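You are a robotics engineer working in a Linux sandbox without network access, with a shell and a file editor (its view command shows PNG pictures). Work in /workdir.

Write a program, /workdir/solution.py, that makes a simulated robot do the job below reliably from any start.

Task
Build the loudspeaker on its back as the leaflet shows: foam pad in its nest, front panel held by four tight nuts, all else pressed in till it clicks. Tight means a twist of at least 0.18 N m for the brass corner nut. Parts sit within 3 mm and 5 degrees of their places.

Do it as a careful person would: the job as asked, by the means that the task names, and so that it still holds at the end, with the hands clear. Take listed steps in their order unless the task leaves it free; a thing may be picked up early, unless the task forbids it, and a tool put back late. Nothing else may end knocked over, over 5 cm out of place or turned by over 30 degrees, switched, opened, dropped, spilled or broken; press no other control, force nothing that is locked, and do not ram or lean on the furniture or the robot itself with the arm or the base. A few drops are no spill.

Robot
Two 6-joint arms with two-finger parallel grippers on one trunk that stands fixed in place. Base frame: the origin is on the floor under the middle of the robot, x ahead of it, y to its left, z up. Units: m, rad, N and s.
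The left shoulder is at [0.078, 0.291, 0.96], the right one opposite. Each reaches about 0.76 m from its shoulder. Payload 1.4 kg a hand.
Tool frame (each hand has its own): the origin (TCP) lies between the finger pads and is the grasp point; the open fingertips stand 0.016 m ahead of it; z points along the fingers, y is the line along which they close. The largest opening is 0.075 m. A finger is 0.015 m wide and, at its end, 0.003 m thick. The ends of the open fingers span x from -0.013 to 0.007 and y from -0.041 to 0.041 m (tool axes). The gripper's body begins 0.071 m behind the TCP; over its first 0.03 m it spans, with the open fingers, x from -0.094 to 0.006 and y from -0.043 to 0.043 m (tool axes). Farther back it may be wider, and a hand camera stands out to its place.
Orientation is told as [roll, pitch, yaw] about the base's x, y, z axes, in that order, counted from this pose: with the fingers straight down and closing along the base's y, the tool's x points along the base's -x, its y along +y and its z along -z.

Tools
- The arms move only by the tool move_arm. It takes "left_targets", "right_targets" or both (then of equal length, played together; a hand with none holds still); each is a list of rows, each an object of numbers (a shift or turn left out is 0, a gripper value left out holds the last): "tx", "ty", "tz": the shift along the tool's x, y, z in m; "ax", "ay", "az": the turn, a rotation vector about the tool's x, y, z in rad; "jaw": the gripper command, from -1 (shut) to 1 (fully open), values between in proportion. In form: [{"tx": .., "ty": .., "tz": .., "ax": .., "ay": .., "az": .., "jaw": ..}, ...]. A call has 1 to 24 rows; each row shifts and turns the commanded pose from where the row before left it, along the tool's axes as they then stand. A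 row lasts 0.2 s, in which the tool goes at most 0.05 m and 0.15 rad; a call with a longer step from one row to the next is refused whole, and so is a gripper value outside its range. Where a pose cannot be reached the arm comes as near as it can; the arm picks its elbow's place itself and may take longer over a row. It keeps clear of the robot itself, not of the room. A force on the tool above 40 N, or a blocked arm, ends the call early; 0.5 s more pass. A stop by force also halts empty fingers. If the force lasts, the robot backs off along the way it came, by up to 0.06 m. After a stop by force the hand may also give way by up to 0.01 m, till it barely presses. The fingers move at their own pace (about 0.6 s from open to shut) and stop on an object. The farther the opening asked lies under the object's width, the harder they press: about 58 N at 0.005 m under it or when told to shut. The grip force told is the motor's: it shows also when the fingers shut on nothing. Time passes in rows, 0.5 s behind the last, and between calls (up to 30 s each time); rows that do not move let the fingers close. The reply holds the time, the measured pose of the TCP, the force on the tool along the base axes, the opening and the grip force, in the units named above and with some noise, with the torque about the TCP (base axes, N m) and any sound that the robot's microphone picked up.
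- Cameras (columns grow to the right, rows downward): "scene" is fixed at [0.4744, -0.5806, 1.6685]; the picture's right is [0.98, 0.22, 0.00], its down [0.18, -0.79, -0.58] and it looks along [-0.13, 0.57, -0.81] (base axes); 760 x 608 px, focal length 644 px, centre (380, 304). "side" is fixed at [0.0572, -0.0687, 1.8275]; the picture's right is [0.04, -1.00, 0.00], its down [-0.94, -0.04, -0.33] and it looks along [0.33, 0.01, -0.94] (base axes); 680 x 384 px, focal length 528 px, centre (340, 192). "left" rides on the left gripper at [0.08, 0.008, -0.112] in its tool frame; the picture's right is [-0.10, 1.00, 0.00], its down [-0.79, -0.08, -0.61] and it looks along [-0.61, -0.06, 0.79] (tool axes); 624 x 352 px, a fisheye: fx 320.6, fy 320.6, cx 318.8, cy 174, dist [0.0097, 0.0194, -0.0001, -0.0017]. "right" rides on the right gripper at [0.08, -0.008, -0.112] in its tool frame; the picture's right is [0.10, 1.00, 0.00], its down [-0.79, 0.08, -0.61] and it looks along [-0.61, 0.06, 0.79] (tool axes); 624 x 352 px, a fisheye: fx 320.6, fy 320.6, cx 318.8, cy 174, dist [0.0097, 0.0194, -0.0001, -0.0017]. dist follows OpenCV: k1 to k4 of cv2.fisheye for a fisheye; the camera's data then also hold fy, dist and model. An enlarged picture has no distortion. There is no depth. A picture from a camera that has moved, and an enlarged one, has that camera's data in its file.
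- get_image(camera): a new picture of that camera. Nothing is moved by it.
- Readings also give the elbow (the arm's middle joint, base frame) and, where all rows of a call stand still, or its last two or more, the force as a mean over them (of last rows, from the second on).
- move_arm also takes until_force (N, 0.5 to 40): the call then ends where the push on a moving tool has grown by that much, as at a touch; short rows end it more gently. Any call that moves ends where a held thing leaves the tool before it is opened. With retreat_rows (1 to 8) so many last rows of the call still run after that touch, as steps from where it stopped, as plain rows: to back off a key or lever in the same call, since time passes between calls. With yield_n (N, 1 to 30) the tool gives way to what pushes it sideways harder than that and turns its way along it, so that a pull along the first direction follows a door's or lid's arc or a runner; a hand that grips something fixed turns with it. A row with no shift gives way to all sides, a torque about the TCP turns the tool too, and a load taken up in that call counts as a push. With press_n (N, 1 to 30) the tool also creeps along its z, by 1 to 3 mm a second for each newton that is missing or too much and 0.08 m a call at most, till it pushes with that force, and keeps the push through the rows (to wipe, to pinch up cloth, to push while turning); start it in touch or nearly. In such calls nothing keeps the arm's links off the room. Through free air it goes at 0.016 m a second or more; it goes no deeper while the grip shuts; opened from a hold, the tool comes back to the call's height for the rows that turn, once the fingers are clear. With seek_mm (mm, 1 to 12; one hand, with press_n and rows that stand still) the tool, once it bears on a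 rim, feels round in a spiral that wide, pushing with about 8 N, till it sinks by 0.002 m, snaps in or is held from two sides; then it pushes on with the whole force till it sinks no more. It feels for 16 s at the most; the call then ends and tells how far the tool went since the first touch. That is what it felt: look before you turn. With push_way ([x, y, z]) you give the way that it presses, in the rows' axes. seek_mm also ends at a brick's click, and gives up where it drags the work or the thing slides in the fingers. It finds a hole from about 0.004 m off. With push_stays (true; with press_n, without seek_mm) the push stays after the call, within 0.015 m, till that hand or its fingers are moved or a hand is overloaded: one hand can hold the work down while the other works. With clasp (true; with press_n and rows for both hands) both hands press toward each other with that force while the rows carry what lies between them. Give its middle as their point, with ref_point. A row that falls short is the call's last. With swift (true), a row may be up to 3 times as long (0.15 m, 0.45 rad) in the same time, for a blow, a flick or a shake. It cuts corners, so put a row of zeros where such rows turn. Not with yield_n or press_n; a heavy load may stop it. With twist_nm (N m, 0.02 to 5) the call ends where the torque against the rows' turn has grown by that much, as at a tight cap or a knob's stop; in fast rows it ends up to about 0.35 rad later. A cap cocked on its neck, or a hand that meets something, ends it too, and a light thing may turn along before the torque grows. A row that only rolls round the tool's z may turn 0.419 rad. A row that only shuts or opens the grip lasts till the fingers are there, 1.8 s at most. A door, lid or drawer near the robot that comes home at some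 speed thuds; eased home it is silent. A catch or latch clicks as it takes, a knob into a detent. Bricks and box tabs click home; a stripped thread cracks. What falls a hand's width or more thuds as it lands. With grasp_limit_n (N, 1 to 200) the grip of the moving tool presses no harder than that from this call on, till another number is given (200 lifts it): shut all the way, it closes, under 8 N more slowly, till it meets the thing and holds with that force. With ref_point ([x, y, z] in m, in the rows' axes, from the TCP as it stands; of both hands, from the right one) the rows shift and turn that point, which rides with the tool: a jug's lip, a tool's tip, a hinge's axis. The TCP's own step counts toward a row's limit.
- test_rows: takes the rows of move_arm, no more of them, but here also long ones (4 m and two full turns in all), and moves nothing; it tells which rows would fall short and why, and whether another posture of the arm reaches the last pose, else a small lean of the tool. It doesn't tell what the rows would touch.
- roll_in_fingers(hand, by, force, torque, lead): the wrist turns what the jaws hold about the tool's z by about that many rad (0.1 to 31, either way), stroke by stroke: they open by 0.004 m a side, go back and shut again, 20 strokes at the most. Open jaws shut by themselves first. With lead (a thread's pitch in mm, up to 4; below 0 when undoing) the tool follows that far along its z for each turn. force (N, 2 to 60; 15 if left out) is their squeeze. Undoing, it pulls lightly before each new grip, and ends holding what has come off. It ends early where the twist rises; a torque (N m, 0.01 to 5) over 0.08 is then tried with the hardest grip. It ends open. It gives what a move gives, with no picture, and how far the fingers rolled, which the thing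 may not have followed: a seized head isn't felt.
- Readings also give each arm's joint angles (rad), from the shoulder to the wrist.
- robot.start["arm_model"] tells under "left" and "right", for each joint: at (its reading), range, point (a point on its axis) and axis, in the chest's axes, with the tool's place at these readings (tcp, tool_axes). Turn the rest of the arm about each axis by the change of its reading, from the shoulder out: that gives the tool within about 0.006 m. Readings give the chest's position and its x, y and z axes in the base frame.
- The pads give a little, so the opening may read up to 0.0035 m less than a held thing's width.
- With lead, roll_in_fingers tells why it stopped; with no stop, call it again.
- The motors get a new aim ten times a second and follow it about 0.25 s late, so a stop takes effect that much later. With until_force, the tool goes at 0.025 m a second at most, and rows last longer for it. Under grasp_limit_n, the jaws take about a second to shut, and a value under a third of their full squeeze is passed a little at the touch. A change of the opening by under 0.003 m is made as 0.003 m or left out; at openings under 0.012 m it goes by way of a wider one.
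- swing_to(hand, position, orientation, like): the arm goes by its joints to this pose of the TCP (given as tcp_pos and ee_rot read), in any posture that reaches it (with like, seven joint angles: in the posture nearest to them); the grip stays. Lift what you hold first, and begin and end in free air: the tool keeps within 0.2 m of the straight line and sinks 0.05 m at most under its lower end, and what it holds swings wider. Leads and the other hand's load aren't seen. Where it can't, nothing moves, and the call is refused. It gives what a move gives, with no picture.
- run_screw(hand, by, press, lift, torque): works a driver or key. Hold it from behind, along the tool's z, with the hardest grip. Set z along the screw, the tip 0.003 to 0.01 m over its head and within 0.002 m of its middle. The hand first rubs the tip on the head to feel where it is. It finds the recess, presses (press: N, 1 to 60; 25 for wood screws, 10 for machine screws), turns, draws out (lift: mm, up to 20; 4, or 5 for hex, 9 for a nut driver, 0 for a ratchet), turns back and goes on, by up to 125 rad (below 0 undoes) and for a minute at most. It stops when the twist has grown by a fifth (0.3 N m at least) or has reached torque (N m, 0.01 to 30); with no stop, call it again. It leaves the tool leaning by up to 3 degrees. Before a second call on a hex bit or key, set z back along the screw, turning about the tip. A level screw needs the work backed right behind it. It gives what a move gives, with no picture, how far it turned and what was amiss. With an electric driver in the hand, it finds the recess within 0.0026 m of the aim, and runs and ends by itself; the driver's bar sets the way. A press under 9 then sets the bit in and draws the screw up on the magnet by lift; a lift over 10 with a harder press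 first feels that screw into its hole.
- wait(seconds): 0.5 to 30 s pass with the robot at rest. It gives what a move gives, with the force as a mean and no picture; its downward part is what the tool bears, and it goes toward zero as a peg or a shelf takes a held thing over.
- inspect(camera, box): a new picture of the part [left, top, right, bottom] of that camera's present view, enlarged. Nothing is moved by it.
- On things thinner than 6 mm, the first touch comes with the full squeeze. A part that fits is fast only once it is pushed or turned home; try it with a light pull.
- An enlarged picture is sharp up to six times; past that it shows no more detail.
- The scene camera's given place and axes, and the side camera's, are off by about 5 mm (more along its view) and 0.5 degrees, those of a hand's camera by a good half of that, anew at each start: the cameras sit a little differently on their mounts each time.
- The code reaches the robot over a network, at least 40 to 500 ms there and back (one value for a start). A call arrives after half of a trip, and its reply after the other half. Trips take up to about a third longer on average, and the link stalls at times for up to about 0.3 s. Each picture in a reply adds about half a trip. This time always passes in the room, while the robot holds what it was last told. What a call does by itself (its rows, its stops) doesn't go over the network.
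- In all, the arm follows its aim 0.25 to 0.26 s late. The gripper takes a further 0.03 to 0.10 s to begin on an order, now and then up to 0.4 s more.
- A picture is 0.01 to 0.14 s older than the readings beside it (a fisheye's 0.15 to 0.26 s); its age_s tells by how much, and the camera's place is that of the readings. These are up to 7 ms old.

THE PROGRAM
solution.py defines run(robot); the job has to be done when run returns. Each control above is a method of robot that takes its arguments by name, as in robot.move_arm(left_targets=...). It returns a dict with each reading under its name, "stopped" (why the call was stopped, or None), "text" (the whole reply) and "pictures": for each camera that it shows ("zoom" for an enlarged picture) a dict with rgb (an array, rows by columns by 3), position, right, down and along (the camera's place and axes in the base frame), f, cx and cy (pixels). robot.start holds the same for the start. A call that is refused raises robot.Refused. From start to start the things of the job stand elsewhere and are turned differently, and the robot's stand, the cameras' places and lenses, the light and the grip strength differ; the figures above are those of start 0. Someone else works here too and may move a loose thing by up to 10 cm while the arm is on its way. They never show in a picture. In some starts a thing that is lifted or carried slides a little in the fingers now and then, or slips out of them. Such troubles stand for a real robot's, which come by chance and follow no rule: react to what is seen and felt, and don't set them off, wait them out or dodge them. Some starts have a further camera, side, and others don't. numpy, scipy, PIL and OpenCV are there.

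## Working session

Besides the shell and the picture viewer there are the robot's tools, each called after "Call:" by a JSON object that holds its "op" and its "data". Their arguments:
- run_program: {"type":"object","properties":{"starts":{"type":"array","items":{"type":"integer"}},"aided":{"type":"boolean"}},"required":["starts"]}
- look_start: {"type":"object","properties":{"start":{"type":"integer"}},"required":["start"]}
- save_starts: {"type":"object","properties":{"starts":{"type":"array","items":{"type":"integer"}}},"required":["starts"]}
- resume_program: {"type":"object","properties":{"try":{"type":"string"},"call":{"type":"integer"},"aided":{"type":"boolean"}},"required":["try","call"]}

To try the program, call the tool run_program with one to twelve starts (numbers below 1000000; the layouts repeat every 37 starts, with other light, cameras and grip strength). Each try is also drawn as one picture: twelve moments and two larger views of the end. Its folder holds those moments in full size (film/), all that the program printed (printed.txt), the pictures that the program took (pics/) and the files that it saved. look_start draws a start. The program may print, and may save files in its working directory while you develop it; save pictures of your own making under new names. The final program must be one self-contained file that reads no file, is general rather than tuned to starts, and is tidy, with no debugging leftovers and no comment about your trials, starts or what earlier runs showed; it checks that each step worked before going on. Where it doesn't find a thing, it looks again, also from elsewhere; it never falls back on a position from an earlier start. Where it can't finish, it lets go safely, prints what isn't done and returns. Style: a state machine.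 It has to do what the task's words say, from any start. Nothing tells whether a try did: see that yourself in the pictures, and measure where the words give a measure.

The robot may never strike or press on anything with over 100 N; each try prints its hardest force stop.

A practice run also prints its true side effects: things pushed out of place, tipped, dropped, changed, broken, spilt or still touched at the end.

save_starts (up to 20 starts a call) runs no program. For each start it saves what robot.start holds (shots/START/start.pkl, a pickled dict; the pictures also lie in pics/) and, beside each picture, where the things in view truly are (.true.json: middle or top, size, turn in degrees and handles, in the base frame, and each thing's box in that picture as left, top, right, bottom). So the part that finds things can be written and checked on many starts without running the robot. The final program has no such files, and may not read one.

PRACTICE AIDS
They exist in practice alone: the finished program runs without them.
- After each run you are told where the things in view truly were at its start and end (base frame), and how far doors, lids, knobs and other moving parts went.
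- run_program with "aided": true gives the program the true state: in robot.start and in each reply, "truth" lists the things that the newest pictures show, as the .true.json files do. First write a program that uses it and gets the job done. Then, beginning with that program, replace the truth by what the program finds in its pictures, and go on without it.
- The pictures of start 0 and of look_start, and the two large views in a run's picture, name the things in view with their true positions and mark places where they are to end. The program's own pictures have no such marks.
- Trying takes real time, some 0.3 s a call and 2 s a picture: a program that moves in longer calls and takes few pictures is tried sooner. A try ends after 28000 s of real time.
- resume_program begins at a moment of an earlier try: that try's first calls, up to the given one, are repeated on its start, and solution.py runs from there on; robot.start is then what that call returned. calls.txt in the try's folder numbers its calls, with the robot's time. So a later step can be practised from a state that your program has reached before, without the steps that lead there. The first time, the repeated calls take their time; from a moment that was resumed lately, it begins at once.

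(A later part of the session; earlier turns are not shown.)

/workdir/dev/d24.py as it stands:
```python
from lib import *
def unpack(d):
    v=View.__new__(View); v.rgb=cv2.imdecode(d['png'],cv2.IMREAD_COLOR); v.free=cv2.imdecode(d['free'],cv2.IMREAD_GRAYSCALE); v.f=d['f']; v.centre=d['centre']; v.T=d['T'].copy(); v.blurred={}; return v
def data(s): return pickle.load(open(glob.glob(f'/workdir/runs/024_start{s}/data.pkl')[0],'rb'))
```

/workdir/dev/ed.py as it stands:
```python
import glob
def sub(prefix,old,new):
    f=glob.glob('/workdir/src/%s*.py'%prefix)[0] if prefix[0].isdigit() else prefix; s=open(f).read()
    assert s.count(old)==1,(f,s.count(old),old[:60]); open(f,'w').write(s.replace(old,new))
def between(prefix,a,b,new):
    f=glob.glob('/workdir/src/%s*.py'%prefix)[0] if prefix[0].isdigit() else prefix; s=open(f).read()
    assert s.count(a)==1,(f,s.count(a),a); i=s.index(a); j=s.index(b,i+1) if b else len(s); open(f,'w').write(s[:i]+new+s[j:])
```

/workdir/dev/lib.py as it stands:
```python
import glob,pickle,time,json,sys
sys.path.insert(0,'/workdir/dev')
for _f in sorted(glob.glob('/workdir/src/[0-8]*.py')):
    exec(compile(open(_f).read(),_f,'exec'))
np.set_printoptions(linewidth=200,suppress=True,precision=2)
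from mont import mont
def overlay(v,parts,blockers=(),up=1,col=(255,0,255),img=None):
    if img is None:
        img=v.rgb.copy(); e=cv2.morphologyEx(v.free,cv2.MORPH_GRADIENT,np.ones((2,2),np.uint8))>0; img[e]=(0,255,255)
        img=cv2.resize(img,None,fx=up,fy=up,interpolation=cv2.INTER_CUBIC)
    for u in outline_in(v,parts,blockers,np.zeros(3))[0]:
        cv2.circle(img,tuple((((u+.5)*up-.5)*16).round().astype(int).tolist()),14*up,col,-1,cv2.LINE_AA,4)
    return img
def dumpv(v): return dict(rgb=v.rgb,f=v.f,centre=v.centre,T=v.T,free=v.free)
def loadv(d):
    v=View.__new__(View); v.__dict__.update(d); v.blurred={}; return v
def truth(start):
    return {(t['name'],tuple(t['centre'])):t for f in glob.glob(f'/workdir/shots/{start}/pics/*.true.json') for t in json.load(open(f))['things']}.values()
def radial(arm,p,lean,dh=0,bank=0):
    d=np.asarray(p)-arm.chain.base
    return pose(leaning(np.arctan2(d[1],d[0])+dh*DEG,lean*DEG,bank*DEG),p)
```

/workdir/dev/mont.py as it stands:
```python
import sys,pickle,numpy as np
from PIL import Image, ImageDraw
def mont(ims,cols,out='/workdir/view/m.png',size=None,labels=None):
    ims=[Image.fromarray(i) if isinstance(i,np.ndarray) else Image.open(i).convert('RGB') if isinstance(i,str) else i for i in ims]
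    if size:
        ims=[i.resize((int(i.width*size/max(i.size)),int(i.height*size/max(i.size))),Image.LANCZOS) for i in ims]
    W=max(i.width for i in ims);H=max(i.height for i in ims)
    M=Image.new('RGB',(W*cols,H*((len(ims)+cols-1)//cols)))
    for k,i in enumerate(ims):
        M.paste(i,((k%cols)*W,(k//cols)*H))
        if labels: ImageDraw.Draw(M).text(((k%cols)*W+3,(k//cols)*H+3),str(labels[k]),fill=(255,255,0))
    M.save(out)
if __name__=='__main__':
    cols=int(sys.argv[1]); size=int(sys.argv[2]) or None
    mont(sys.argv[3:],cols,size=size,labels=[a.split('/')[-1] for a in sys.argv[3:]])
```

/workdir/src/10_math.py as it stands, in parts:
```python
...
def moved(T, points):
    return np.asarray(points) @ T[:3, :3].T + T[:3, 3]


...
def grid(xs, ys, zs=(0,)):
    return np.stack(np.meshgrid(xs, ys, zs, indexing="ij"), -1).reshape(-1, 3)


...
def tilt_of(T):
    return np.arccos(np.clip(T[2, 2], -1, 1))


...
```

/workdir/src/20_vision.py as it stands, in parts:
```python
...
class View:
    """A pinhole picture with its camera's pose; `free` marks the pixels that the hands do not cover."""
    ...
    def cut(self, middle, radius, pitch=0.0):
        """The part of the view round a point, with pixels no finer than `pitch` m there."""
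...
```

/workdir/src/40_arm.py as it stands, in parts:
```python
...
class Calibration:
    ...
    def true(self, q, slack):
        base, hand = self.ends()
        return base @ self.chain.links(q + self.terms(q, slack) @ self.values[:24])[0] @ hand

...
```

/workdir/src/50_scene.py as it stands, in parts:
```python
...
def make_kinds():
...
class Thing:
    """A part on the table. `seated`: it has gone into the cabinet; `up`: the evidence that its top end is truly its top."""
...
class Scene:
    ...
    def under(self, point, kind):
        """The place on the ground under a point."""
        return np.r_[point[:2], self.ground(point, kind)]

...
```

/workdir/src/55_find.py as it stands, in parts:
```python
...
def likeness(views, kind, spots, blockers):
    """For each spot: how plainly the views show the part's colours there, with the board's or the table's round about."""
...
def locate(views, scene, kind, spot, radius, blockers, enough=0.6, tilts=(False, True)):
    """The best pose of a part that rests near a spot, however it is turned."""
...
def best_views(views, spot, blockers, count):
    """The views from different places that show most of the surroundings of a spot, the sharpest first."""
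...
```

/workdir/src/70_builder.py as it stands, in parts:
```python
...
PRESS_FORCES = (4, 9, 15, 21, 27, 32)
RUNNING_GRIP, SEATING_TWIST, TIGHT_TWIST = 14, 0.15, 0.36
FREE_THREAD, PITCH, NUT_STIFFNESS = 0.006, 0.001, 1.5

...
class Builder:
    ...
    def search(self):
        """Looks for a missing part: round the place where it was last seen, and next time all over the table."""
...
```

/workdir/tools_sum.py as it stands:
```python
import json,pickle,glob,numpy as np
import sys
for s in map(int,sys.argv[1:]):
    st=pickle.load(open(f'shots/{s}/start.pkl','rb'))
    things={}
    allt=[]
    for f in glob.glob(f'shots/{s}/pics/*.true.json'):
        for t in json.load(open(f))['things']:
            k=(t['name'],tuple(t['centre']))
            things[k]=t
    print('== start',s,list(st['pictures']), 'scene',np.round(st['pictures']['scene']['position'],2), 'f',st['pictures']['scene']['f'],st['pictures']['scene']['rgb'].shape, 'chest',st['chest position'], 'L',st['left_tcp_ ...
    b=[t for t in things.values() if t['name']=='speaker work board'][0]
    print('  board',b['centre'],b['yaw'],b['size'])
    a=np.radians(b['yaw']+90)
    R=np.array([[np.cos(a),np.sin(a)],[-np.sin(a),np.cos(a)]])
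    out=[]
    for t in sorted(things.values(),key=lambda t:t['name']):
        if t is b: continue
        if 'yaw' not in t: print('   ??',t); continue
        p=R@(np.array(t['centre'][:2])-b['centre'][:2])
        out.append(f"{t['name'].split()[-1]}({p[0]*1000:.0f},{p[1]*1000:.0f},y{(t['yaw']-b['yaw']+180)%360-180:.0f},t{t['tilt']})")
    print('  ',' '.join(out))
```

```bash
cd /workdir
cd dev; python3 - <<'EOF'
from ed import *
sub('70',"TIGHT_TWIST = 14, 0.15, 0.36","TIGHT_TWIST = 14, 0.15, 0.42")
sub('70',"NUT_STIFFNESS = 0.006, 0.001, 1.5","NUT_STIFFNESS = 0.006, 0.001, 2.5")
EOF
cd ..; grep -n -E "^[A-Z_]+ (tweeter|woofer)|TROUBLE" runs/028_start6/log.txt | head -3; awk '/^LOOK tweeter/{f=1} f' runs/028_start6/log.txt | grep -v -E "^ +(search|rub|push)" | cut -c1-135 | head -48
```

```text
133:LOOK tweeter c210 t393
135:PLAN tweeter c213 t401
137:PICK tweeter c213 t401
LOOK tweeter c210 t393
   see tweeter r -75/-10/-0 0.52 moved [0.6 2.1 -0.1] 4.3deg tilt 0 err [0.1 -1.7 1.0] y-113 t0 #33
PLAN tweeter c213 t401
   plan tweeter right 6.6 final -75/-25/0 -91/-25/0 G [1.4 0.0 35.6] open [66.0 66.0]
PICK tweeter c213 t401
   see tweeter r -75/-25/0 0.44 moved [0.2 -0.1 -0.0] 0.0deg tilt 0 err [-0.1 -1.6 1.0] y-113 t0 #34
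   trim -78/-39/1 [3.0 3.3 23.5] -> [5.5 3.2 21.2] 3 calls
   jaw 0 -> 0.0
   TROUBLE Lost('the fingers missed the tweeter')
RECOVER tweeter c221 t414
tweeter: the fingers missed the tweeter
   jaw 12 -> 12.0
LOOK tweeter c225 t421
   see tweeter r -75/-10/0 0.68 moved [0.1 0.8 0.1] 0.0deg tilt 0 err [-0.3 -1.3 0.9] y-114 t0 #35
PLAN tweeter c227 t424
   plan tweeter right 6.6 final -75/-25/-0 -91/-25/0 G [1.4 0.0 35.6] open [66.0 66.0]
PICK tweeter c227 t424
   see tweeter r -75/-25/-0 0.65 moved [-0.3 -0.3 0.0] 0.0deg tilt 0 err [0.0 -1.0 0.9] y-114 t0 #36
   trim -72/-28/5 [1.1 4.7 23.0] -> [7.5 6.8 21.0] 3 calls
   jaw 0 -> 0.0
   TROUBLE Lost('the fingers missed the tweeter')
RECOVER tweeter c235 t436
tweeter: the fingers missed the tweeter
   jaw 12 -> 12.0
LOOK tweeter c239 t442
   see tweeter r -75/-10/-0 0.66 moved [-3.3 -1.3 0.1] 0.1deg tilt 0 err [0.3 -0.7 0.8] y-116 t0 #37
PLAN tweeter c241 t444
   plan tweeter right 6.6 final -75/-25/-0 -91/-25/0 G [1.4 0.0 35.6] open [66.0 66.0]
PICK tweeter c241 t444
   see tweeter r -75/-25/-1 0.69 moved [0.3 0.1 0.0] 0.0deg tilt 0 err [0.0 -0.8 0.8] y-116 t0 #38
   trim -74/-27/1 [-0.8 5.1 22.1] -> [-0.6 -1.7 -2.2] 3 calls
   jaw 0 -> 42.9
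   see tweeter r -74/-27/1 0.65 moved [0.2 -1.2 0.1] 0.3deg tilt 0 err [-0.3 -0.3 1.7] y-116 t0 #39
INSERT tweeter c251 t459
   held 0.79 [0.1 0.0 -0.0 -1.5 0.4 -0.8] w 42.6 err [-1.3 -0.3 -1.3] y-133 t1 #40
   cabinet 0.71/254 [2.1 1.8 2.4] [-0.7 -1.8 2.7] total [1.4 0.9 -1.2] #41
   held 0.80 [-0.0 -0.0 -0.0 -0.7 -2.0 -0.4] w 42.6 err [-0.6 -1.0 -0.6] y-133 t0 #42
   cabinet 0.75/254 [-0.7 0.2 1.7] [-0.7 -1.9 1.3] total [0.8 0.9 0.2] #43
   trim -91/-27/1 [0.0 0.4 1.9] -> [0.0 0.4 1.9] 0 calls
   lower [1.3 0.2 9.0]
   in [1.3 0.2 9.0]
   in [1.4 1.5 0.7]
      ! 264 heard: snap
   jaw 66 -> 65.7
CHECK tweeter c268 t485
LOOK woofer c268 t485
   see woofer r -90/-10/1 0.05 moved [0.0 0.0 0.0] 0.0deg tilt 2 err [-70.2 11.2 5.1] y-69 t60 #44
   see woofer r -0/17/0 0.08 moved [0.0 0.0 0.0] 0.0deg tilt 2 err [-70.2 11.2 5.1] y-69 t60 #45
```

```bash
cd /workdir && python3 tools_sum.py 6 7 | grep -v "==" | cut -c1-600; awk '/^LOOK woofer/{f=1} f' runs/028_start6/log.txt | grep -v -E "^ +(rub|push)" | cut -c1-150 | sed -n '4,9p'; echo; awk '/^LOOK tube/{f=1} f' runs/028_start7/log.txt | grep -E "^ +(plan|TROUBLE|trim|see|!)|^PICK|^INS" | cut -c1-125 | head -24; python3 dev/mont.py 3 420 runs/028_start6/my034_* runs/028_start6/my038_* runs/028_start6/my045_*
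```

```text
  board [0.476, -0.006, 0.773] -90.0 [0.76, 0.3, 0.026]
   capacitor(183,365,y59,t90) nut(-105,-130,y0,t0) nut(-116,-189,y36,t0) nut(-105,-246,y0,t0) nut(-105,-273,y-30,t0) panel(0,178,y0,t0) board(-119,324,y3,t0) tube(-147,80,y173,t84) tube(-38,-359,y26,t84) ring(80,-300,y0,t0) cabinet(0,0,y0,t0) tweeter(-47,-175,y-23,t0) woofer(80,-160,y0,t0) pad(75,325,y0,t0)
  board [0.426, -0.106, 0.773] -90.0 [0.76, 0.3, 0.026]
   capacitor(-29,327,y-102,t90) nut(-105,-130,y0,t0) nut(-105,-188,y0,t0) nut(-105,-246,y0,t0) nut(-105,-304,y0,t0) panel(0,178,y0,t0) board(-118,372,y-131,t0) tube(88,-374,y71,t84) tube(-31,-355,y93,t84) leaflet(262,-79,y1,t0) ring(80,-300,y0,t0) cabinet(0,0,y0,t0) tweeter(-28,-140,y0,t0) woofer(80,-160,y0,t0) pad(69,358,y-115,t0)
SEARCH woofer c276 t499
   search woofer 2 0.40[77.0 -385.5 36.8]
LOOK woofer c280 t509
   see woofer r -120/-9/-1 0.04 moved [0.0 0.0 0.0] 0.0deg tilt 45 err [-65.8 235.9 1.7] y-69 t60 #46
   see woofer r -31/17/-0 0.12 moved [0.0 0.0 0.0] 0.0deg tilt 45 err [-65.8 235.9 1.7] y-69 t60 #47
SEARCH woofer c285 t522

   see tube r -120/-10/0 0.60 moved [-0.8 3.5 1.7] 3.6deg tilt 87 err [2.3 0.6 -0.4] y82 t86 #9
   plan tube right 4.6 final 1/42/-2 -91/-45/0 G [5.7 0.0 45.3] open [52.0 52.0]
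PICK tube c99 t216
   see tube r 0/41/-2 0.67 moved [0.2 0.1 0.2] 0.4deg tilt 86 err [2.1 0.5 -0.6] y82 t86 #10
   trim 1/41/-2 [-0.4 -0.9 -0.3] -> [0.6 -0.1 0.1] 1 calls
   see tube r 1/41/-2 0.73 moved [0.7 -0.1 0.6] 0.8deg tilt 86 err [2.3 0.9 -1.2] y81 t86 #11
INSERT tube c109 t237
   trim -91/-46/1 [1.9 -1.7 5.8] -> [1.5 0.1 6.1] 3 calls
   see tube r -90/-10/-0 0.83 moved [-0.7 1.8 -13.2] 0.3deg tilt 0 err [0.5 -0.3 2.4] y-69 t0 at [36.0 -45.0 85.5] #17
   see tube r -90/-0/0 0.63 moved [-0.0 -0.5 0.0] 1.2deg tilt 1 err [0.5 0.2 2.4] y-69 t0 at [36.0 -45.0 85.5] #18
   trim -90/-0/-0 [0.0 -0.4 6.6] -> [0.1 0.4 4.2] 1 calls
      ! 139 heard: snap
   see tube r -120/-10/0 0.30 moved [0.0 0.0 0.0] 0.0deg tilt 84 err [5.0 -75.5 -10.7] y100 t86 #19
   see tube r -30/17/-0 0.35 moved [-4.3 13.0 4.9] 101.3deg tilt 67 err [9.3 -88.5 -15.7] y100 t86 #20
   plan tube right 5.1 final -87/-7/8 74/60/0 G [-9.4 0.0 41.7] open [52.0 52.0]
PICK tube c148 t306
   see tube r -87/-7/9 0.46 moved [-2.1 9.6 -1.0] 2.3deg tilt 70 err [11.5 -98.1 -14.6] y100 t86 #21
   plan tube right 5.1 final -87/-10/9 74/60/0 G [-9.4 0.0 41.7] open [52.0 52.0]
PICK tube c152 t314
   see tube r -87/-10/8 0.40 moved [-2.7 1.1 -0.3] 0.7deg tilt 69 err [14.1 -99.2 -14.4] y100 t86 #22
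   trim -87/-9/9 [1.0 -1.2 1.7] -> [1.0 -1.2 1.7] 0 calls
   TROUBLE Lost('the fingers missed the tube')
   see tube r -120/-10/0 0.47 moved [-1.0 -1.9 0.0] 0.2deg tilt 69 err [15.1 -97.3 -14.4] y100 t86 #23
   plan tube right 5.0 final -87/-14/9 74/55/0 G [-8.7 0.0 42.5] open [52.0 52.0]
```

View /workdir/view/m.png

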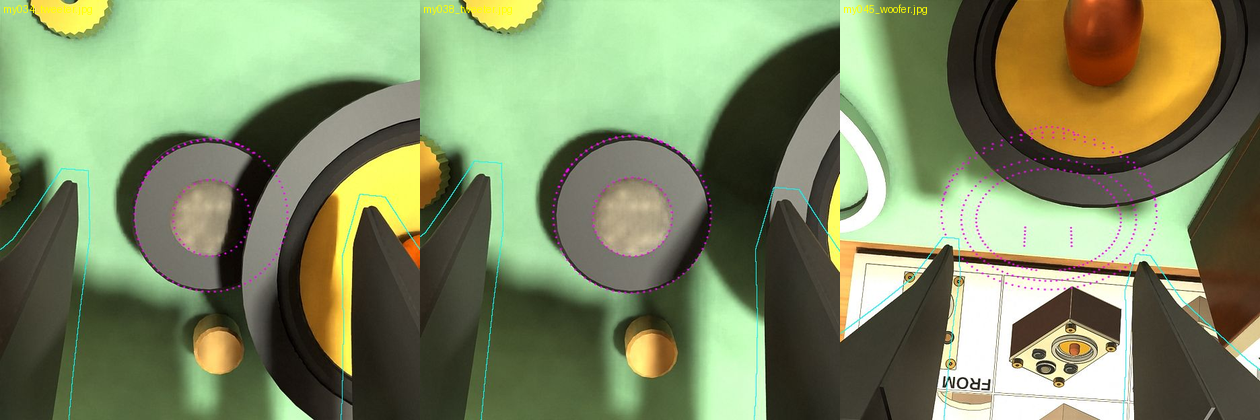

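```bash
cd /workdir/dev && cat > mv.py <<'EOF'
import pickle,glob,sys,re,numpy as np,json
for d in sorted(sum((glob.glob('/workdir/runs/%s_start*'%r) for r in sys.argv[1:]),[])):
    s=int(d.split('start')[1]); init={(t['name'],tuple(t['centre'])) for f in glob.glob(f'/workdir/shots/{s}/pics/*.true.json') for t in json.load(open(f))['things']}
    state={}; cur=''
    for l in open(d+'/log.txt'):
        if re.match(r'^[A-Z_]+ \w* ?c\d',l): cur=' '.join(l.split()[:4])
        m=re.search(r'#(\d+)$',l.strip())
        if m: state[int(m[1])]=cur
    known=[[n,np.array(c),0] for n,c in init]; touched=set(); out=[]
    for f in sorted(glob.glob(d+'/v*.pkl')):
        n=int(f[-7:-4]); v=pickle.load(open(f,'rb')); st=state.get(n,'')
        if st.startswith(('INSERT','SET_DOWN','SLIDE')): touched.add(st.split()[1])
        for t in v['truth']:
            same=[k for k in known if k[0]==t['name']]
            if not same: known.append([t['name'],np.array(t['centre']),n]); continue
            k=min(same,key=lambda k:np.linalg.norm(k[1]-t['centre'])); j=np.array(t['centre'])-k[1]
            if np.linalg.norm(j)>.012:
                if not any(x in t['name'] for x in touched) and 'cabinet' not in t['name']: out.append('%s %s last seen #%d(%s) now #%d(%s)'%(t['name'].split()[-1],(j*1000).round().astype(int),k[2],state.get(k[2],''),n,st))
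                known.append([t['name'],np.array(t['centre']),n])
            else: k[1],k[2]=np.array(t['centre']),n
    print(d[-11:],*out[:3],sep=' | ')
EOF
python3 mv.py 028 030 037 039 2>&1 | cut -c1-330
```

```text
/028_start0 | walnut [ 27 -38   1] last seen #20(LOOK foam c157 t253) now #20(LOOK foam c157 t253)
/028_start1 | walnut [ 27 -38   1] last seen #21(LOOK foam c163 t308) now #21(LOOK foam c163 t308)
/028_start2
/028_start3 | nut [-11 -28  -1] last seen #11(PICK nut c95 t173) now #12(LOOK nut c107 t189) | woofer [ -3 -20   0] last seen #88(TIGHTEN nut c474 t899) now #89(SCREW nut c493 t934) | tweeter [-18 -15   0] last seen #92(TIGHTEN nut c501 t950) now #93(SCREW nut c512 t968)
/028_start4 | tube [ 34 -20   0] last seen #10(PICK nut c88 t178) now #11(LOOK nut c102 t202)
/028_start5 | tube [-224  154 -720] last seen #7(INSERT panel c63 t114) now #8(CHECK panel c84 t141)
/028_start6 | woofer [-68  -7   0] last seen #22(PRESS tube c146 t274) now #23(LOOK tube c159 t298) | woofer [ 4 19  0] last seen #36(PICK tweeter c227 t424) now #37(LOOK tweeter c239 t442) | woofer [-18  -5   6] last seen #38(PICK tweeter c241 t444) now #39(PICK tweeter c241 t444)
/028_start7 | tube [ -4 -30  -8] last seen #2(PICK panel c55 t128) now #3(PICK panel c55 t128) | tube [  6 -46  -4] last seen #3(PICK panel c55 t128) now #4(INSERT panel c65 t148)
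/028_start8
/028_start9
030_start10
030_start11
030_start12
/030_start3
/030_start4 | nut [ -5 -15   0] last seen #12(PICK nut c109 t211) now #13(LOOK nut c124 t235) | tube [  9 -18   0] last seen #12(PICK nut c109 t211) now #13(LOOK nut c124 t235)
/030_start5 | tube [-25 -31 -12] last seen #7(INSERT panel c64 t114) now #8(CHECK panel c95 t155)
/037_start0 | tube [  5 -28   0] last seen #80(SCREW nut c426 t1071) now #81(SCREW nut c448 t1144) | leaflet [29  4  0] last seen #80(SCREW nut c426 t1071) now #81(SCREW nut c448 t1144) | tube [-15 -57   0] last seen #84(SCREW nut c459 t1159) now #85(TIGHTEN nut c470 t1181)
037_start10 | nut [-16   4  -1] last seen #11(PICK nut c97 t177) now #12(LOOK nut c115 t207) | tweeter [-134    3 -720] last seen #72(INSERT nut c378 t901) now #73(INSERT nut c384 t910)
037_start11
037_start13
037_start14 | nut [-17  -8  -1] last seen #14(PICK nut c115 t217) now #15(LOOK nut c131 t241)
/037_start2 | tweeter [ 50 -12   0] last seen #8(CHECK panel c87 t166) now #9(LOOK nut c90 t173)
039_start10 | tweeter [  44 -490    6] last seen #14(PICK nut c112 t207) now #15(SET_DOWN nut c126 t236) | tweeter [  2   0 -18] last seen #15(SET_DOWN nut c126 t236) now #16(SLIDE nut c137 t255)
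039_start11
039_start13
```

```bash
cd /workdir/dev && cat > tu.py <<'EOF'
import pickle,glob,sys,re,numpy as np,json
for r in sys.argv[1:]:
  for d in sorted(glob.glob('/workdir/runs/'+r)):
    s=int(d.split('start')[1]); T={}; cur=0
    for l in open(d+'/log.txt'):
        m=re.match(r'^[A-Z_]+ \w* ?c\d+ t(\d+)',l)
        if m: cur=int(m[1])
        m=re.search(r'#(\d+)$',l.strip())
        if m: T[int(m[1])]=cur
    tr=[t for f in glob.glob(f'/workdir/shots/{s}/pics/*.true.json') for t in json.load(open(f))['things']]
    c0=np.array([t for t in tr if 'cabinet' in t['name']][0]['centre'])*[1,1,0]
    tracks=[[(0,np.array(c),n)] for n,c in {(t['name'],tuple(t['centre'])) for t in tr if ('tube' in t['name'] or 'capac' in t['name']) and t['tilt']>45}]
    for f in sorted(glob.glob(d+'/v*.pkl')):
        for t in pickle.load(open(f,'rb'))['truth']:
            same=[k for k in tracks if k[0][2]==t['name']]
            if not same or t['tilt']<45: continue
            k=min(same,key=lambda k:np.linalg.norm((k[-1][1]-t['centre'])[:2]))
            if .0035<np.linalg.norm(k[-1][1]-t['centre']) and np.linalg.norm((k[-1][1]-t['centre'])[:2])<.3 and t['centre'][2]<.795: k.append((T.get(int(f[-7:-4]),-1),np.array(t['centre']),0))
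    for k in tracks:
        if len(k)>1: print(d[-11:],k[0][2][-4:],*['t%d(%d,%d,%d)'%(t,*((c-c0-[0,0,.7705])*1000)) for t,c,_ in k[:7]])
EOF
python3 tu.py '028_*' '030_*' '037_*' '039_*' '03[1-6]_start5' | cut -c1-200;  python3 mont.py 2 700 ../runs/028_start5/film/$(ls ../runs/028_start5/film | sed -n 1p) ../runs/028_start5/film/$(ls ../runs/028_start5/film | sed -n 4p)
```

```text
/028_start0 tube t0(-51,-250,14) t99(-53,-246,13)
/028_start0 tube t0(-44,-91,14) t99(-50,-91,13)
/028_start2 tube t0(-23,-368,14) t128(-27,-365,13)
/028_start3 tube t0(-55,-353,14) t109(-59,-349,13)
/028_start3 tube t0(-80,-224,14) t109(-80,-228,13)
/028_start4 tube t0(-79,-104,14) t116(-80,-110,13) t202(-44,-129,13)
/028_start4 tube t0(-14,-150,14) t116(-9,-150,13)
/028_start5 tube t0(-39,-107,14) t114(-34,-105,13)
/028_start6 tube t0(-37,-359,14) t116(-44,-362,13) t203(-90,-439,21) t203(-42,-361,13) t219(-90,-440,3) t219(-42,-361,13) t221(-90,-440,3)
/028_start6 tube t0(-146,80,14) t116(-140,79,13)
/028_start7 tube t0(88,-374,14) t128(84,-404,6) t148(90,-450,2)
/028_start7 tube t0(-30,-355,14) t128(-31,-351,13)
/028_start8 tube t0(-71,-168,14) t124(-76,-168,13)
/028_start8 tube t0(-32,-336,14) t124(-38,-336,13)
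/028_start9 tube t0(-71,-188,14) t116(-75,-186,13)
/028_start9 tube t0(103,-367,14) t132(102,-373,13) t202(-95,-440,22) t202(102,-373,13) t219(-100,-440,2) t219(102,-373,13) t223(-100,-440,2)
030_start10 tube t0(19,-392,9) t265(14,-394,8)
030_start12 tube t0(-27,-315,14) t110(-28,-320,13)
/030_start3 tube t0(-55,-353,14) t107(-59,-349,13)
/030_start3 tube t0(-80,-224,14) t107(-80,-228,13)
/030_start4 tube t0(-79,-104,14) t165(-79,-109,13) t206(-79,-113,13) t235(-70,-131,13) t241(-63,-129,13)
/030_start4 tube t0(-14,-150,14) t165(-9,-150,13)
/030_start5 tube t0(-39,-107,14) t114(-34,-105,13)
/030_start5 tube t0(-139,-365,14) t155(-163,-395,2)
/037_start0 tube t0(-51,-250,14) t100(-54,-245,13)
/037_start0 tube t0(-44,-91,14) t100(-51,-91,13) t1144(-44,-119,13) t1181(-60,-176,13)
037_start10 tube t0(19,-392,9) t298(14,-394,8)
037_start13 tube t0(82,-393,9) t788(87,-394,8)
/037_start2 tube t0(-23,-368,14) t132(-27,-365,13)
039_start10 tube t0(19,-392,9) t255(14,-394,8)
039_start13 tube t0(82,-393,9) t314(77,-394,8)
/032_start5 tube t0(-39,-107,14) t113(-34,-105,13)
/032_start5 tube t0(-139,-365,14) t145(-164,-393,2)Traceback (most recent call last):
  File "/workdir/dev/tu.py", line 5, in <module>
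    for l in open(d+'/log.txt'):
             ~~~~^^^^^^^^^^^^^^
FileNotFoundError: [Errno 2] No such file or directory: '/workdir/runs/033_start5/log.txt'
```

View /workdir/view/m.png

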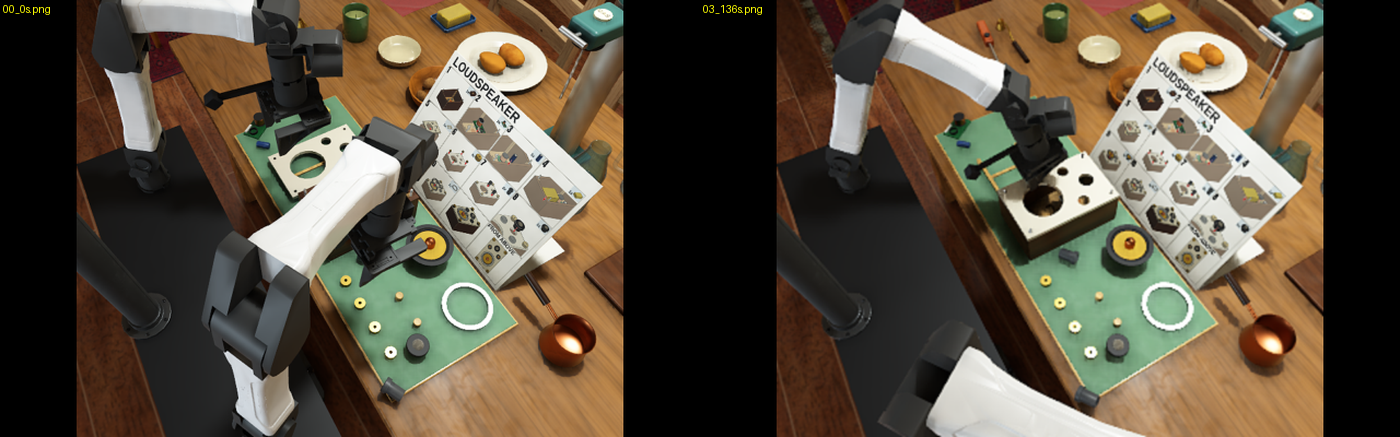

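```bash
cd /workdir/dev && cat > ss.py <<'EOF'
import glob,re,sys,numpy as np,collections
D=collections.defaultdict(list)
for f in sum((glob.glob('/workdir/runs/%s*/log.txt'%r) for r in sys.argv[1:]),[]):
    st=''
    for l in open(f):
        m=re.match(r'^([A-Z_]+) ',l)
        if m: st=m[1]
        m=re.match(r' +see (\w+) . \S+ ([\d.]+) moved.* tilt (\d+) err \[([^\]]*)\] y\S+ t(\d+).*#(\d+)',l)
        if m and st=='LOOK':
            e=np.linalg.norm([float(x) for x in m[4].split()]); D[m[1],e<7].append((float(m[2]),f.split('/')[-2][:3]+'/'+f.split('/')[-2][9:]+'#'+m[6]))
for k in sorted(D):
    v=sorted(D[k]); s=np.array([x[0] for x in v])
    print(k,len(v),'median %.2f'%np.median(s),*(['%.2f:%s'%x for x in v[:5]] if k[1] else ['%.2f:%s'%x for x in v[::-1][:5]]))
EOF
python3 ss.py 025 026 027 028 029 03; cat fs.py | head -40; sed -n '/^def fit(/,/^def fit_hard/p' ../src/20_vision.py
```

```text
('capacitor', np.True_) 10 median 0.62 0.52:028/2#13 0.56:028/1#14 0.57:028/0#13 0.58:028/0#9 0.59:028/2#8
('crossover', np.True_) 3 median 0.70 0.63:028/2#1 0.70:028/1#1 0.74:028/0#1
('foam', np.True_) 3 median 0.73 0.72:028/0#20 0.73:028/1#21 0.74:028/2#20
('nut', np.False_) 41 median 0.10 0.60:037/13#30 0.38:037/2#85 0.32:037/2#91 0.27:032/5#27 0.27:028/4#76
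('nut', np.True_) 84 median 0.62 0.32:028/4#77 0.42:030/4#13 0.45:037/14#33 0.46:032/11#9 0.46:037/10#68
('panel', np.False_) 14 median 0.19 0.30:032/3#16 0.26:032/3#6 0.24:032/3#5 0.24:032/3#19 0.21:032/3#15
('panel', np.True_) 31 median 0.88 0.73:032/3#20 0.73:032/3#21 0.73:032/3#22 0.73:032/3#23 0.86:030/4#1
('ring', np.True_) 4 median 0.77 0.72:028/8#46 0.76:028/8#163 0.77:028/7#59 0.78:028/9#51
('tube', np.False_) 7 median 0.46 0.56:028/7#31 0.47:028/7#29 0.47:028/7#23 0.46:028/7#25 0.43:028/7#27
('tube', np.True_) 10 median 0.62 0.54:028/6#9 0.55:028/6#23 0.58:028/9#23 0.60:028/7#9 0.62:028/6#13
('tweeter', np.True_) 7 median 0.68 0.52:028/6#33 0.64:039/10#12 0.66:028/6#37 0.68:028/6#35 0.69:028/7#41
('woofer', np.False_) 4 median 0.07 0.12:028/6#47 0.08:028/6#45 0.05:028/6#44 0.04:028/6#46
('woofer', np.True_) 16 median 0.35 0.32:028/6#49 0.33:028/6#48 0.34:028/6#50 0.35:028/6#51 0.35:028/6#52
from d24 import *
K=make_kinds()
COUNT=dict(woofer=1,ring=1,foam=1,crossover=1,tweeter=1,tube=2,capacitor=1,nut=4)
mode=sys.argv[1]; ims=[];lab=[]
for s in map(int,sys.argv[2:]):
    D=data(s); W=D['W']; S=Scene(K,W); S.things=[Thing(K['cabinet'],W),Thing(K['panel'],W@shift(0,.178,.014))]; V=[]
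    for cam in('scene','side'):
        if cam=='side' and 'd' not in mode or cam=='scene' and 'c' not in mode: continue
        T=[unpack(d) for d in D['views'] if d['tag']==cam+'tile']
        if not T: continue
        f=fit(T,S.parts(),W[:3,3],spreads(np.eye(3)*.01,np.eye(3)*.01))
        if f.score>.5:
            for v in T: v.T=inv(f.move)@v.T; v.blurred={}
            V+=T
    if 'h' in mode: V+=[unpack(d) for d in D['views'] if d['tag']=='cal' and d['ok']]
    t0=time.time(); out=[]
    def pic(k,T,tag):
        p=moved(T,k.middle); bl=[t.part for t in S.things]
        for v in (best_views(V,p*[1,1,0]+[0,0,.77],bl,2)*2)[:2]:
            u=v.cut(p,k.size+.02); ims.append(cv2.resize(overlay(u,[(k.shape,T)],bl),(150,150))); lab.append('%d %s %s'%(s,k.name[:4],tag))
    for n,c in COUNT.items():
        k=K[n]; F=search(V,S,k,c,S.things); TT=[T for m,T in D['things'] if m==n]; tr=[moved(T,k.middle) for T in TT]
        e=[min(np.linalg.norm(moved(f.T,k.middle)-p) for p in tr)*1000 for f in F]
        out.append(n[:4]+' '+','.join('%.2f%s'%(f.score,'' if x<6 else '(%.0f!)'%x) for f,x in list(zip(F,e))[:c])+'/'+('%.2f'%F[c].score if len(F)>c else '-'))
        for f,x in list(zip(F,e))[:c]:
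            if x>15 and f.score>.45: pic(k,f.T,'false')
        for T,p in zip(TT,tr):
            if not any(np.linalg.norm(moved(f.T,k.middle)-p)<.015 for f in F): pic(k,T,'miss')
        S.things+=[Thing(k,f.T) for f in F[:c]]
    print(s,len(V),*out,'%.0fs'%(time.time()-t0),sep=' | ',flush=True)
if ims: mont(ims,12,out='/workdir/view/fs%s.png'%sys.argv[2],labels=lab)
def fit(views, parts, pivot, twists, blockers=(), search=True):
    """Moves the parts together about the pivot, till their outlines lie on the edges in the pictures."""
    move, spent, spans = np.eye(4), np.zeros(twists.shape[1]), None
    for turn_no in range(6):
        now, centre = [(shape, move @ T) for shape, T in parts], moved(move, pivot)
        seen = [outline_in(view, now, blockers, centre) for view in views]
        if sum(len(o[0]) for o in seen) < 10:
            return Fit(np.eye(4), 0.0, 0, np.zeros((6, 6)))
        if spans is None:
            spans = [2.5 * np.percentile(np.linalg.norm(o[3] @ twists, axis=1), 75) if search and len(o[0]) else 6
                     for o in seen]
        steps = [int(np.clip(np.ceil(span / 24), 1, 6)) for span in spans]
        reach = int(np.clip(max(span / k for span, k in zip(spans, steps)) * 1.3 + 3, 7, 40))
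        found = [edges_across(view, *o[:3], k, reach) + (o[3] / k,) for view, o, k in zip(views, seen, steps) if len(o[0])]
        strength, place, slopes = (np.vstack(column) for column in zip(*found))
        J = slopes @ twists
        starts = promising(J, strength, reach) if search and turn_no == 0 else [0 * spent]
        widths = (3, 2.5, 2, 1.5, 1.2, 1, 1) if turn_no < 2 else (1.5, 1.2, 1, 1, 0.8, 0.8)
        x, hits, weight = max((settle(J, strength, place, x, spent, widths) for x in starts),
                              key=lambda s: 2 * EDGE_TRUST * s[1].sum() - 0.5 * ((s[0] + spent) ** 2).sum())
        spent, twist = spent + x, twists @ x
        move = pose(turn(twist[3:]), centre + twist[:3]) @ shift(-centre) @ move
        if turn_no and max(steps) == 1 and np.abs(J @ x).max() < 0.5:
            break
        spans = [min(span / 2.5, 8 * k) for span, k in zip(spans, steps)]
    return Fit(move, float(hits.mean()), len(hits), slopes.T @ (slopes * weight[:, None]))


def fit_hard(views, parts, pivot, twists, blockers=(), enough=0.68, tries=45):
```

```bash
cd /workdir && python3 dev/mont.py 4 350 runs/028_start7/my023_* runs/028_start7/my031_* runs/037_start13/my030_* runs/028_start4/my077_*; grep -h "search" runs/039_start1[013]/log.txt | grep -E "nut|tube|capa" | cut -c1-230; cat dev/d24.py | head -30
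```

```text
   search tube 24 0.45[24.6 -399.3 3.3]
   search capacitor 24 0.67[-147.6 266.8 7.8] 0.38[49.6 -20.2 29.3]
   search nut 24 0.75[-105.1 -247.1 3.6] 0.73[-105.2 -105.4 5.0] 0.71[-105.2 -188.6 2.1] 0.66[-104.4 -305.4 3.0] 0.45[-48.3 120.3 32.3] 0.43[93.6 118.4 30.8]
   search tube 24 0.69[-77.6 -208.4 13.3] 0.63[-143.1 -364.9 13.3] 0.47[-32.2 128.0 36.8] 0.46[-45.2 232.1 38.9] 0.45[-93.4 232.2 37.2] 0.36[-77.8 134.8 36.6]
   search capacitor 24 0.69[-149.6 101.3 7.6] 0.20[37.5 -31.6 26.9]
   search nut 24 0.76[-105.4 -188.1 4.8] 0.76[-105.1 -246.4 5.0] 0.72[-105.2 -304.6 4.8] 0.70[-105.4 -130.3 5.0] 0.42[-100.4 237.1 28.5]
   search tube 26 0.73[-7.7 -410.9 3.1] 0.60[82.1 -395.6 4.7] 0.31[-190.4 -118.8 0.4] 0.29[15.3 -430.3 4.1]
   search capacitor 26 0.75[62.2 373.9 7.7] 0.39[52.5 -19.7 27.5]
   search nut 26 0.79[-121.3 -96.3 5.2] 0.76[-105.3 -188.7 5.3] 0.72[-104.9 -304.9 5.6] 0.72[-104.9 -246.8 5.6] 0.51[47.8 121.0 34.7] 0.49[95.6 231.6 36.1]
from lib import *
def unpack(d):
    v=View.__new__(View); v.rgb=cv2.imdecode(d['png'],cv2.IMREAD_COLOR); v.free=cv2.imdecode(d['free'],cv2.IMREAD_GRAYSCALE); v.f=d['f']; v.centre=d['centre']; v.T=d['T'].copy(); v.blurred={}; return v
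def data(s): return pickle.load(open(glob.glob(f'/workdir/runs/024_start{s}/data.pkl')[0],'rb'))
```

View /workdir/view/m.png

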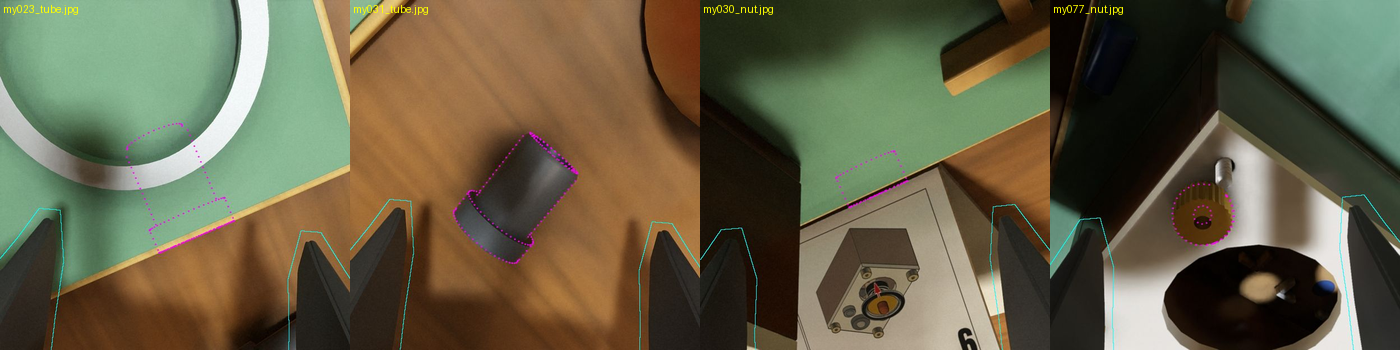

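```bash
cd /workdir/dev && grep -n "^Fit\|Fit(" ../src/*.py | cut -c1-150; sed -n '/^def settle/,/^def fit(/p' ../src/20_vision.py; cat > fk.py <<'EOF'
"""offline stock test on dumps: fk.py RUN_START..."""
from lib import *
import lib
K=make_kinds(); LONG={'foam':'pad','crossover':'crossover board'}
def unpack(d):
    v=View.__new__(View); v.rgb=cv2.imdecode(d['jpg'],cv2.IMREAD_COLOR); v.free=cv2.imdecode(d['free'],cv2.IMREAD_GRAYSCALE); v.f=d['f']; v.centre=d['centre']; v.T=d['T'].copy(); v.blurred={}; return v
def load(r,i=0):
    D=pickle.load(open(sorted(glob.glob('/workdir/runs/%s/stock*.pkl'%r))[i],'rb')); S=Scene(K,D['board']); V=[unpack(d) for d in D['views']]
    off=D['board'][:3,3]-np.r_[D['cab0'][:2],.7705]
    return D,S,V,{n:[np.array(t['centre'])+off for t in D['truth'] if t['name'].endswith(LONG.get(n,n))] for n in K}
COUNT=dict(woofer=1,ring=1,foam=1,crossover=1,tweeter=1,tube=2,capacitor=1,nut=4)
if __name__=='__main__':
  for r in sys.argv[1:]:
    D,S,V,TR=load(r); out=[]; t0=time.time()
    for n,c in COUNT.items():
        k=K[n]; F=search(V,S,k,c,S.things); e=[min([np.linalg.norm(moved(f.T,k.middle)-p) for p in TR[n]]+[1])*1000 for f in F]
        out.append(n[:3]+' '+','.join('%.2f%s'%(f.score,'' if x<7 else '(%.0f!)'%x) for f,x in list(zip(F,e))[:c])+' MISS'*(len(F)<c)+('/%.2f'%F[c].score if len(F)>c else ''))
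        S.things+=[Thing(k,f.T) for f in F[:c]]
    print(r[-7:],*out,'%.0fs'%(time.time()-t0),flush=True)
EOF
export OMP_NUM_THREADS=1 OPENBLAS_NUM_THREADS=1; python3 - <<'EOF'
from fk import *
D,S,V,TR=load('039_start10'); k=K['tube']; p=min(TR['tube'],key=lambda p:abs(p[1]+.27)); spot=S.under(p,k); bl=[t.part for t in S.things]
print(likeness(V,k,spot+grid((-.005,0,.005),(-.005,0,.005)),bl)); ch=best_views(V,spot,bl,3); f=locate(ch,S,k,spot,.012,bl,.35); print(f.score,(moved(f.T,k.middle)-p)*1000,tilt_of(f.T))
mont([cv2.resize(overlay(v.cut(p,.045),[(k.shape,f.T)],bl),(260,260)) for v in ch],3,out='/workdir/view/m.png')
EOF
```

```text
../src/20_vision.py:259:Fit = namedtuple("Fit", "move score count information")
../src/20_vision.py:269:            return Fit(np.eye(4), 0.0, 0, np.zeros((6, 6)))
../src/20_vision.py:287:    return Fit(move, float(hits.mean()), len(hits), slopes.T @ (slopes * weight[:, None]))
def settle(J, strength, place, x, spent, widths):
    """Least squares on the linearised outline, each point drawn to the edges near it; x counts in spreads."""
    for width in widths:
        miss = place - (J @ x)[:, None]
        pull = strength * np.exp(-0.5 * (miss / width) ** 2)
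        total = pull.sum(1)
        weight = total / (total + 0.15) * EDGE_TRUST / width ** 2
        mean = (pull * miss).sum(1) / np.maximum(total, 1e-9)
        x = x + np.linalg.solve(J.T @ (J * weight[:, None]) + np.eye(len(x)), J.T @ (weight * mean) - x - spent)
    hits = (strength * np.exp(-0.5 * ((place - (J @ x)[:, None]) / 1.2) ** 2)).max(1)
    return x, hits, weight


def promising(J, strength, reach):
    """A few different twists that lay much of the outline on edges, by random search."""
    soft = gaussian_filter1d(maximum_filter1d(strength, 3, axis=1), 1.2, axis=1)
    soft[:, [0, -1]] = 0
    tries = RNG.normal(size=(2000, J.shape[1])) * RNG.uniform(0.4, 1.3, (2000, 1))
    for scatter in (0.25, 0.1, 0):
        worth = soft[np.arange(len(J)), np.clip((tries @ J.T + reach + 0.5).astype(int), 0, 2 * reach)].sum(1)
        tries = tries[np.argsort(0.5 * (tries ** 2).sum(1) - EDGE_TRUST * worth)[:40]]
        if scatter:
            tries = np.vstack([tries] + [tries + RNG.normal(size=tries.shape) * scatter for _ in range(25)])
    starts = [np.zeros(J.shape[1])]
    for x in tries:
        if len(starts) < 7 and all(np.abs(J @ (x - other)).mean() > 1.5 for other in starts):
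            starts.append(x)
    return starts


def spreads(shifts=(), turns=()):
    """The twists that a fit may use, one column for each, as large as is usual."""
    return np.array([np.r_[s, 0, 0, 0] for s in shifts] + [np.r_[0, 0, 0, w] for w in turns], float).T


Fit = namedtuple("Fit", "move score count information")


def fit(views, parts, pivot, twists, blockers=(), search=True):
[0.31 0.33 0.3  0.31 0.3  0.33 0.38 0.27 0.26]
0.587698288660448 [ 2.05 -0.43 -4.06] 0.01796450001906785
```

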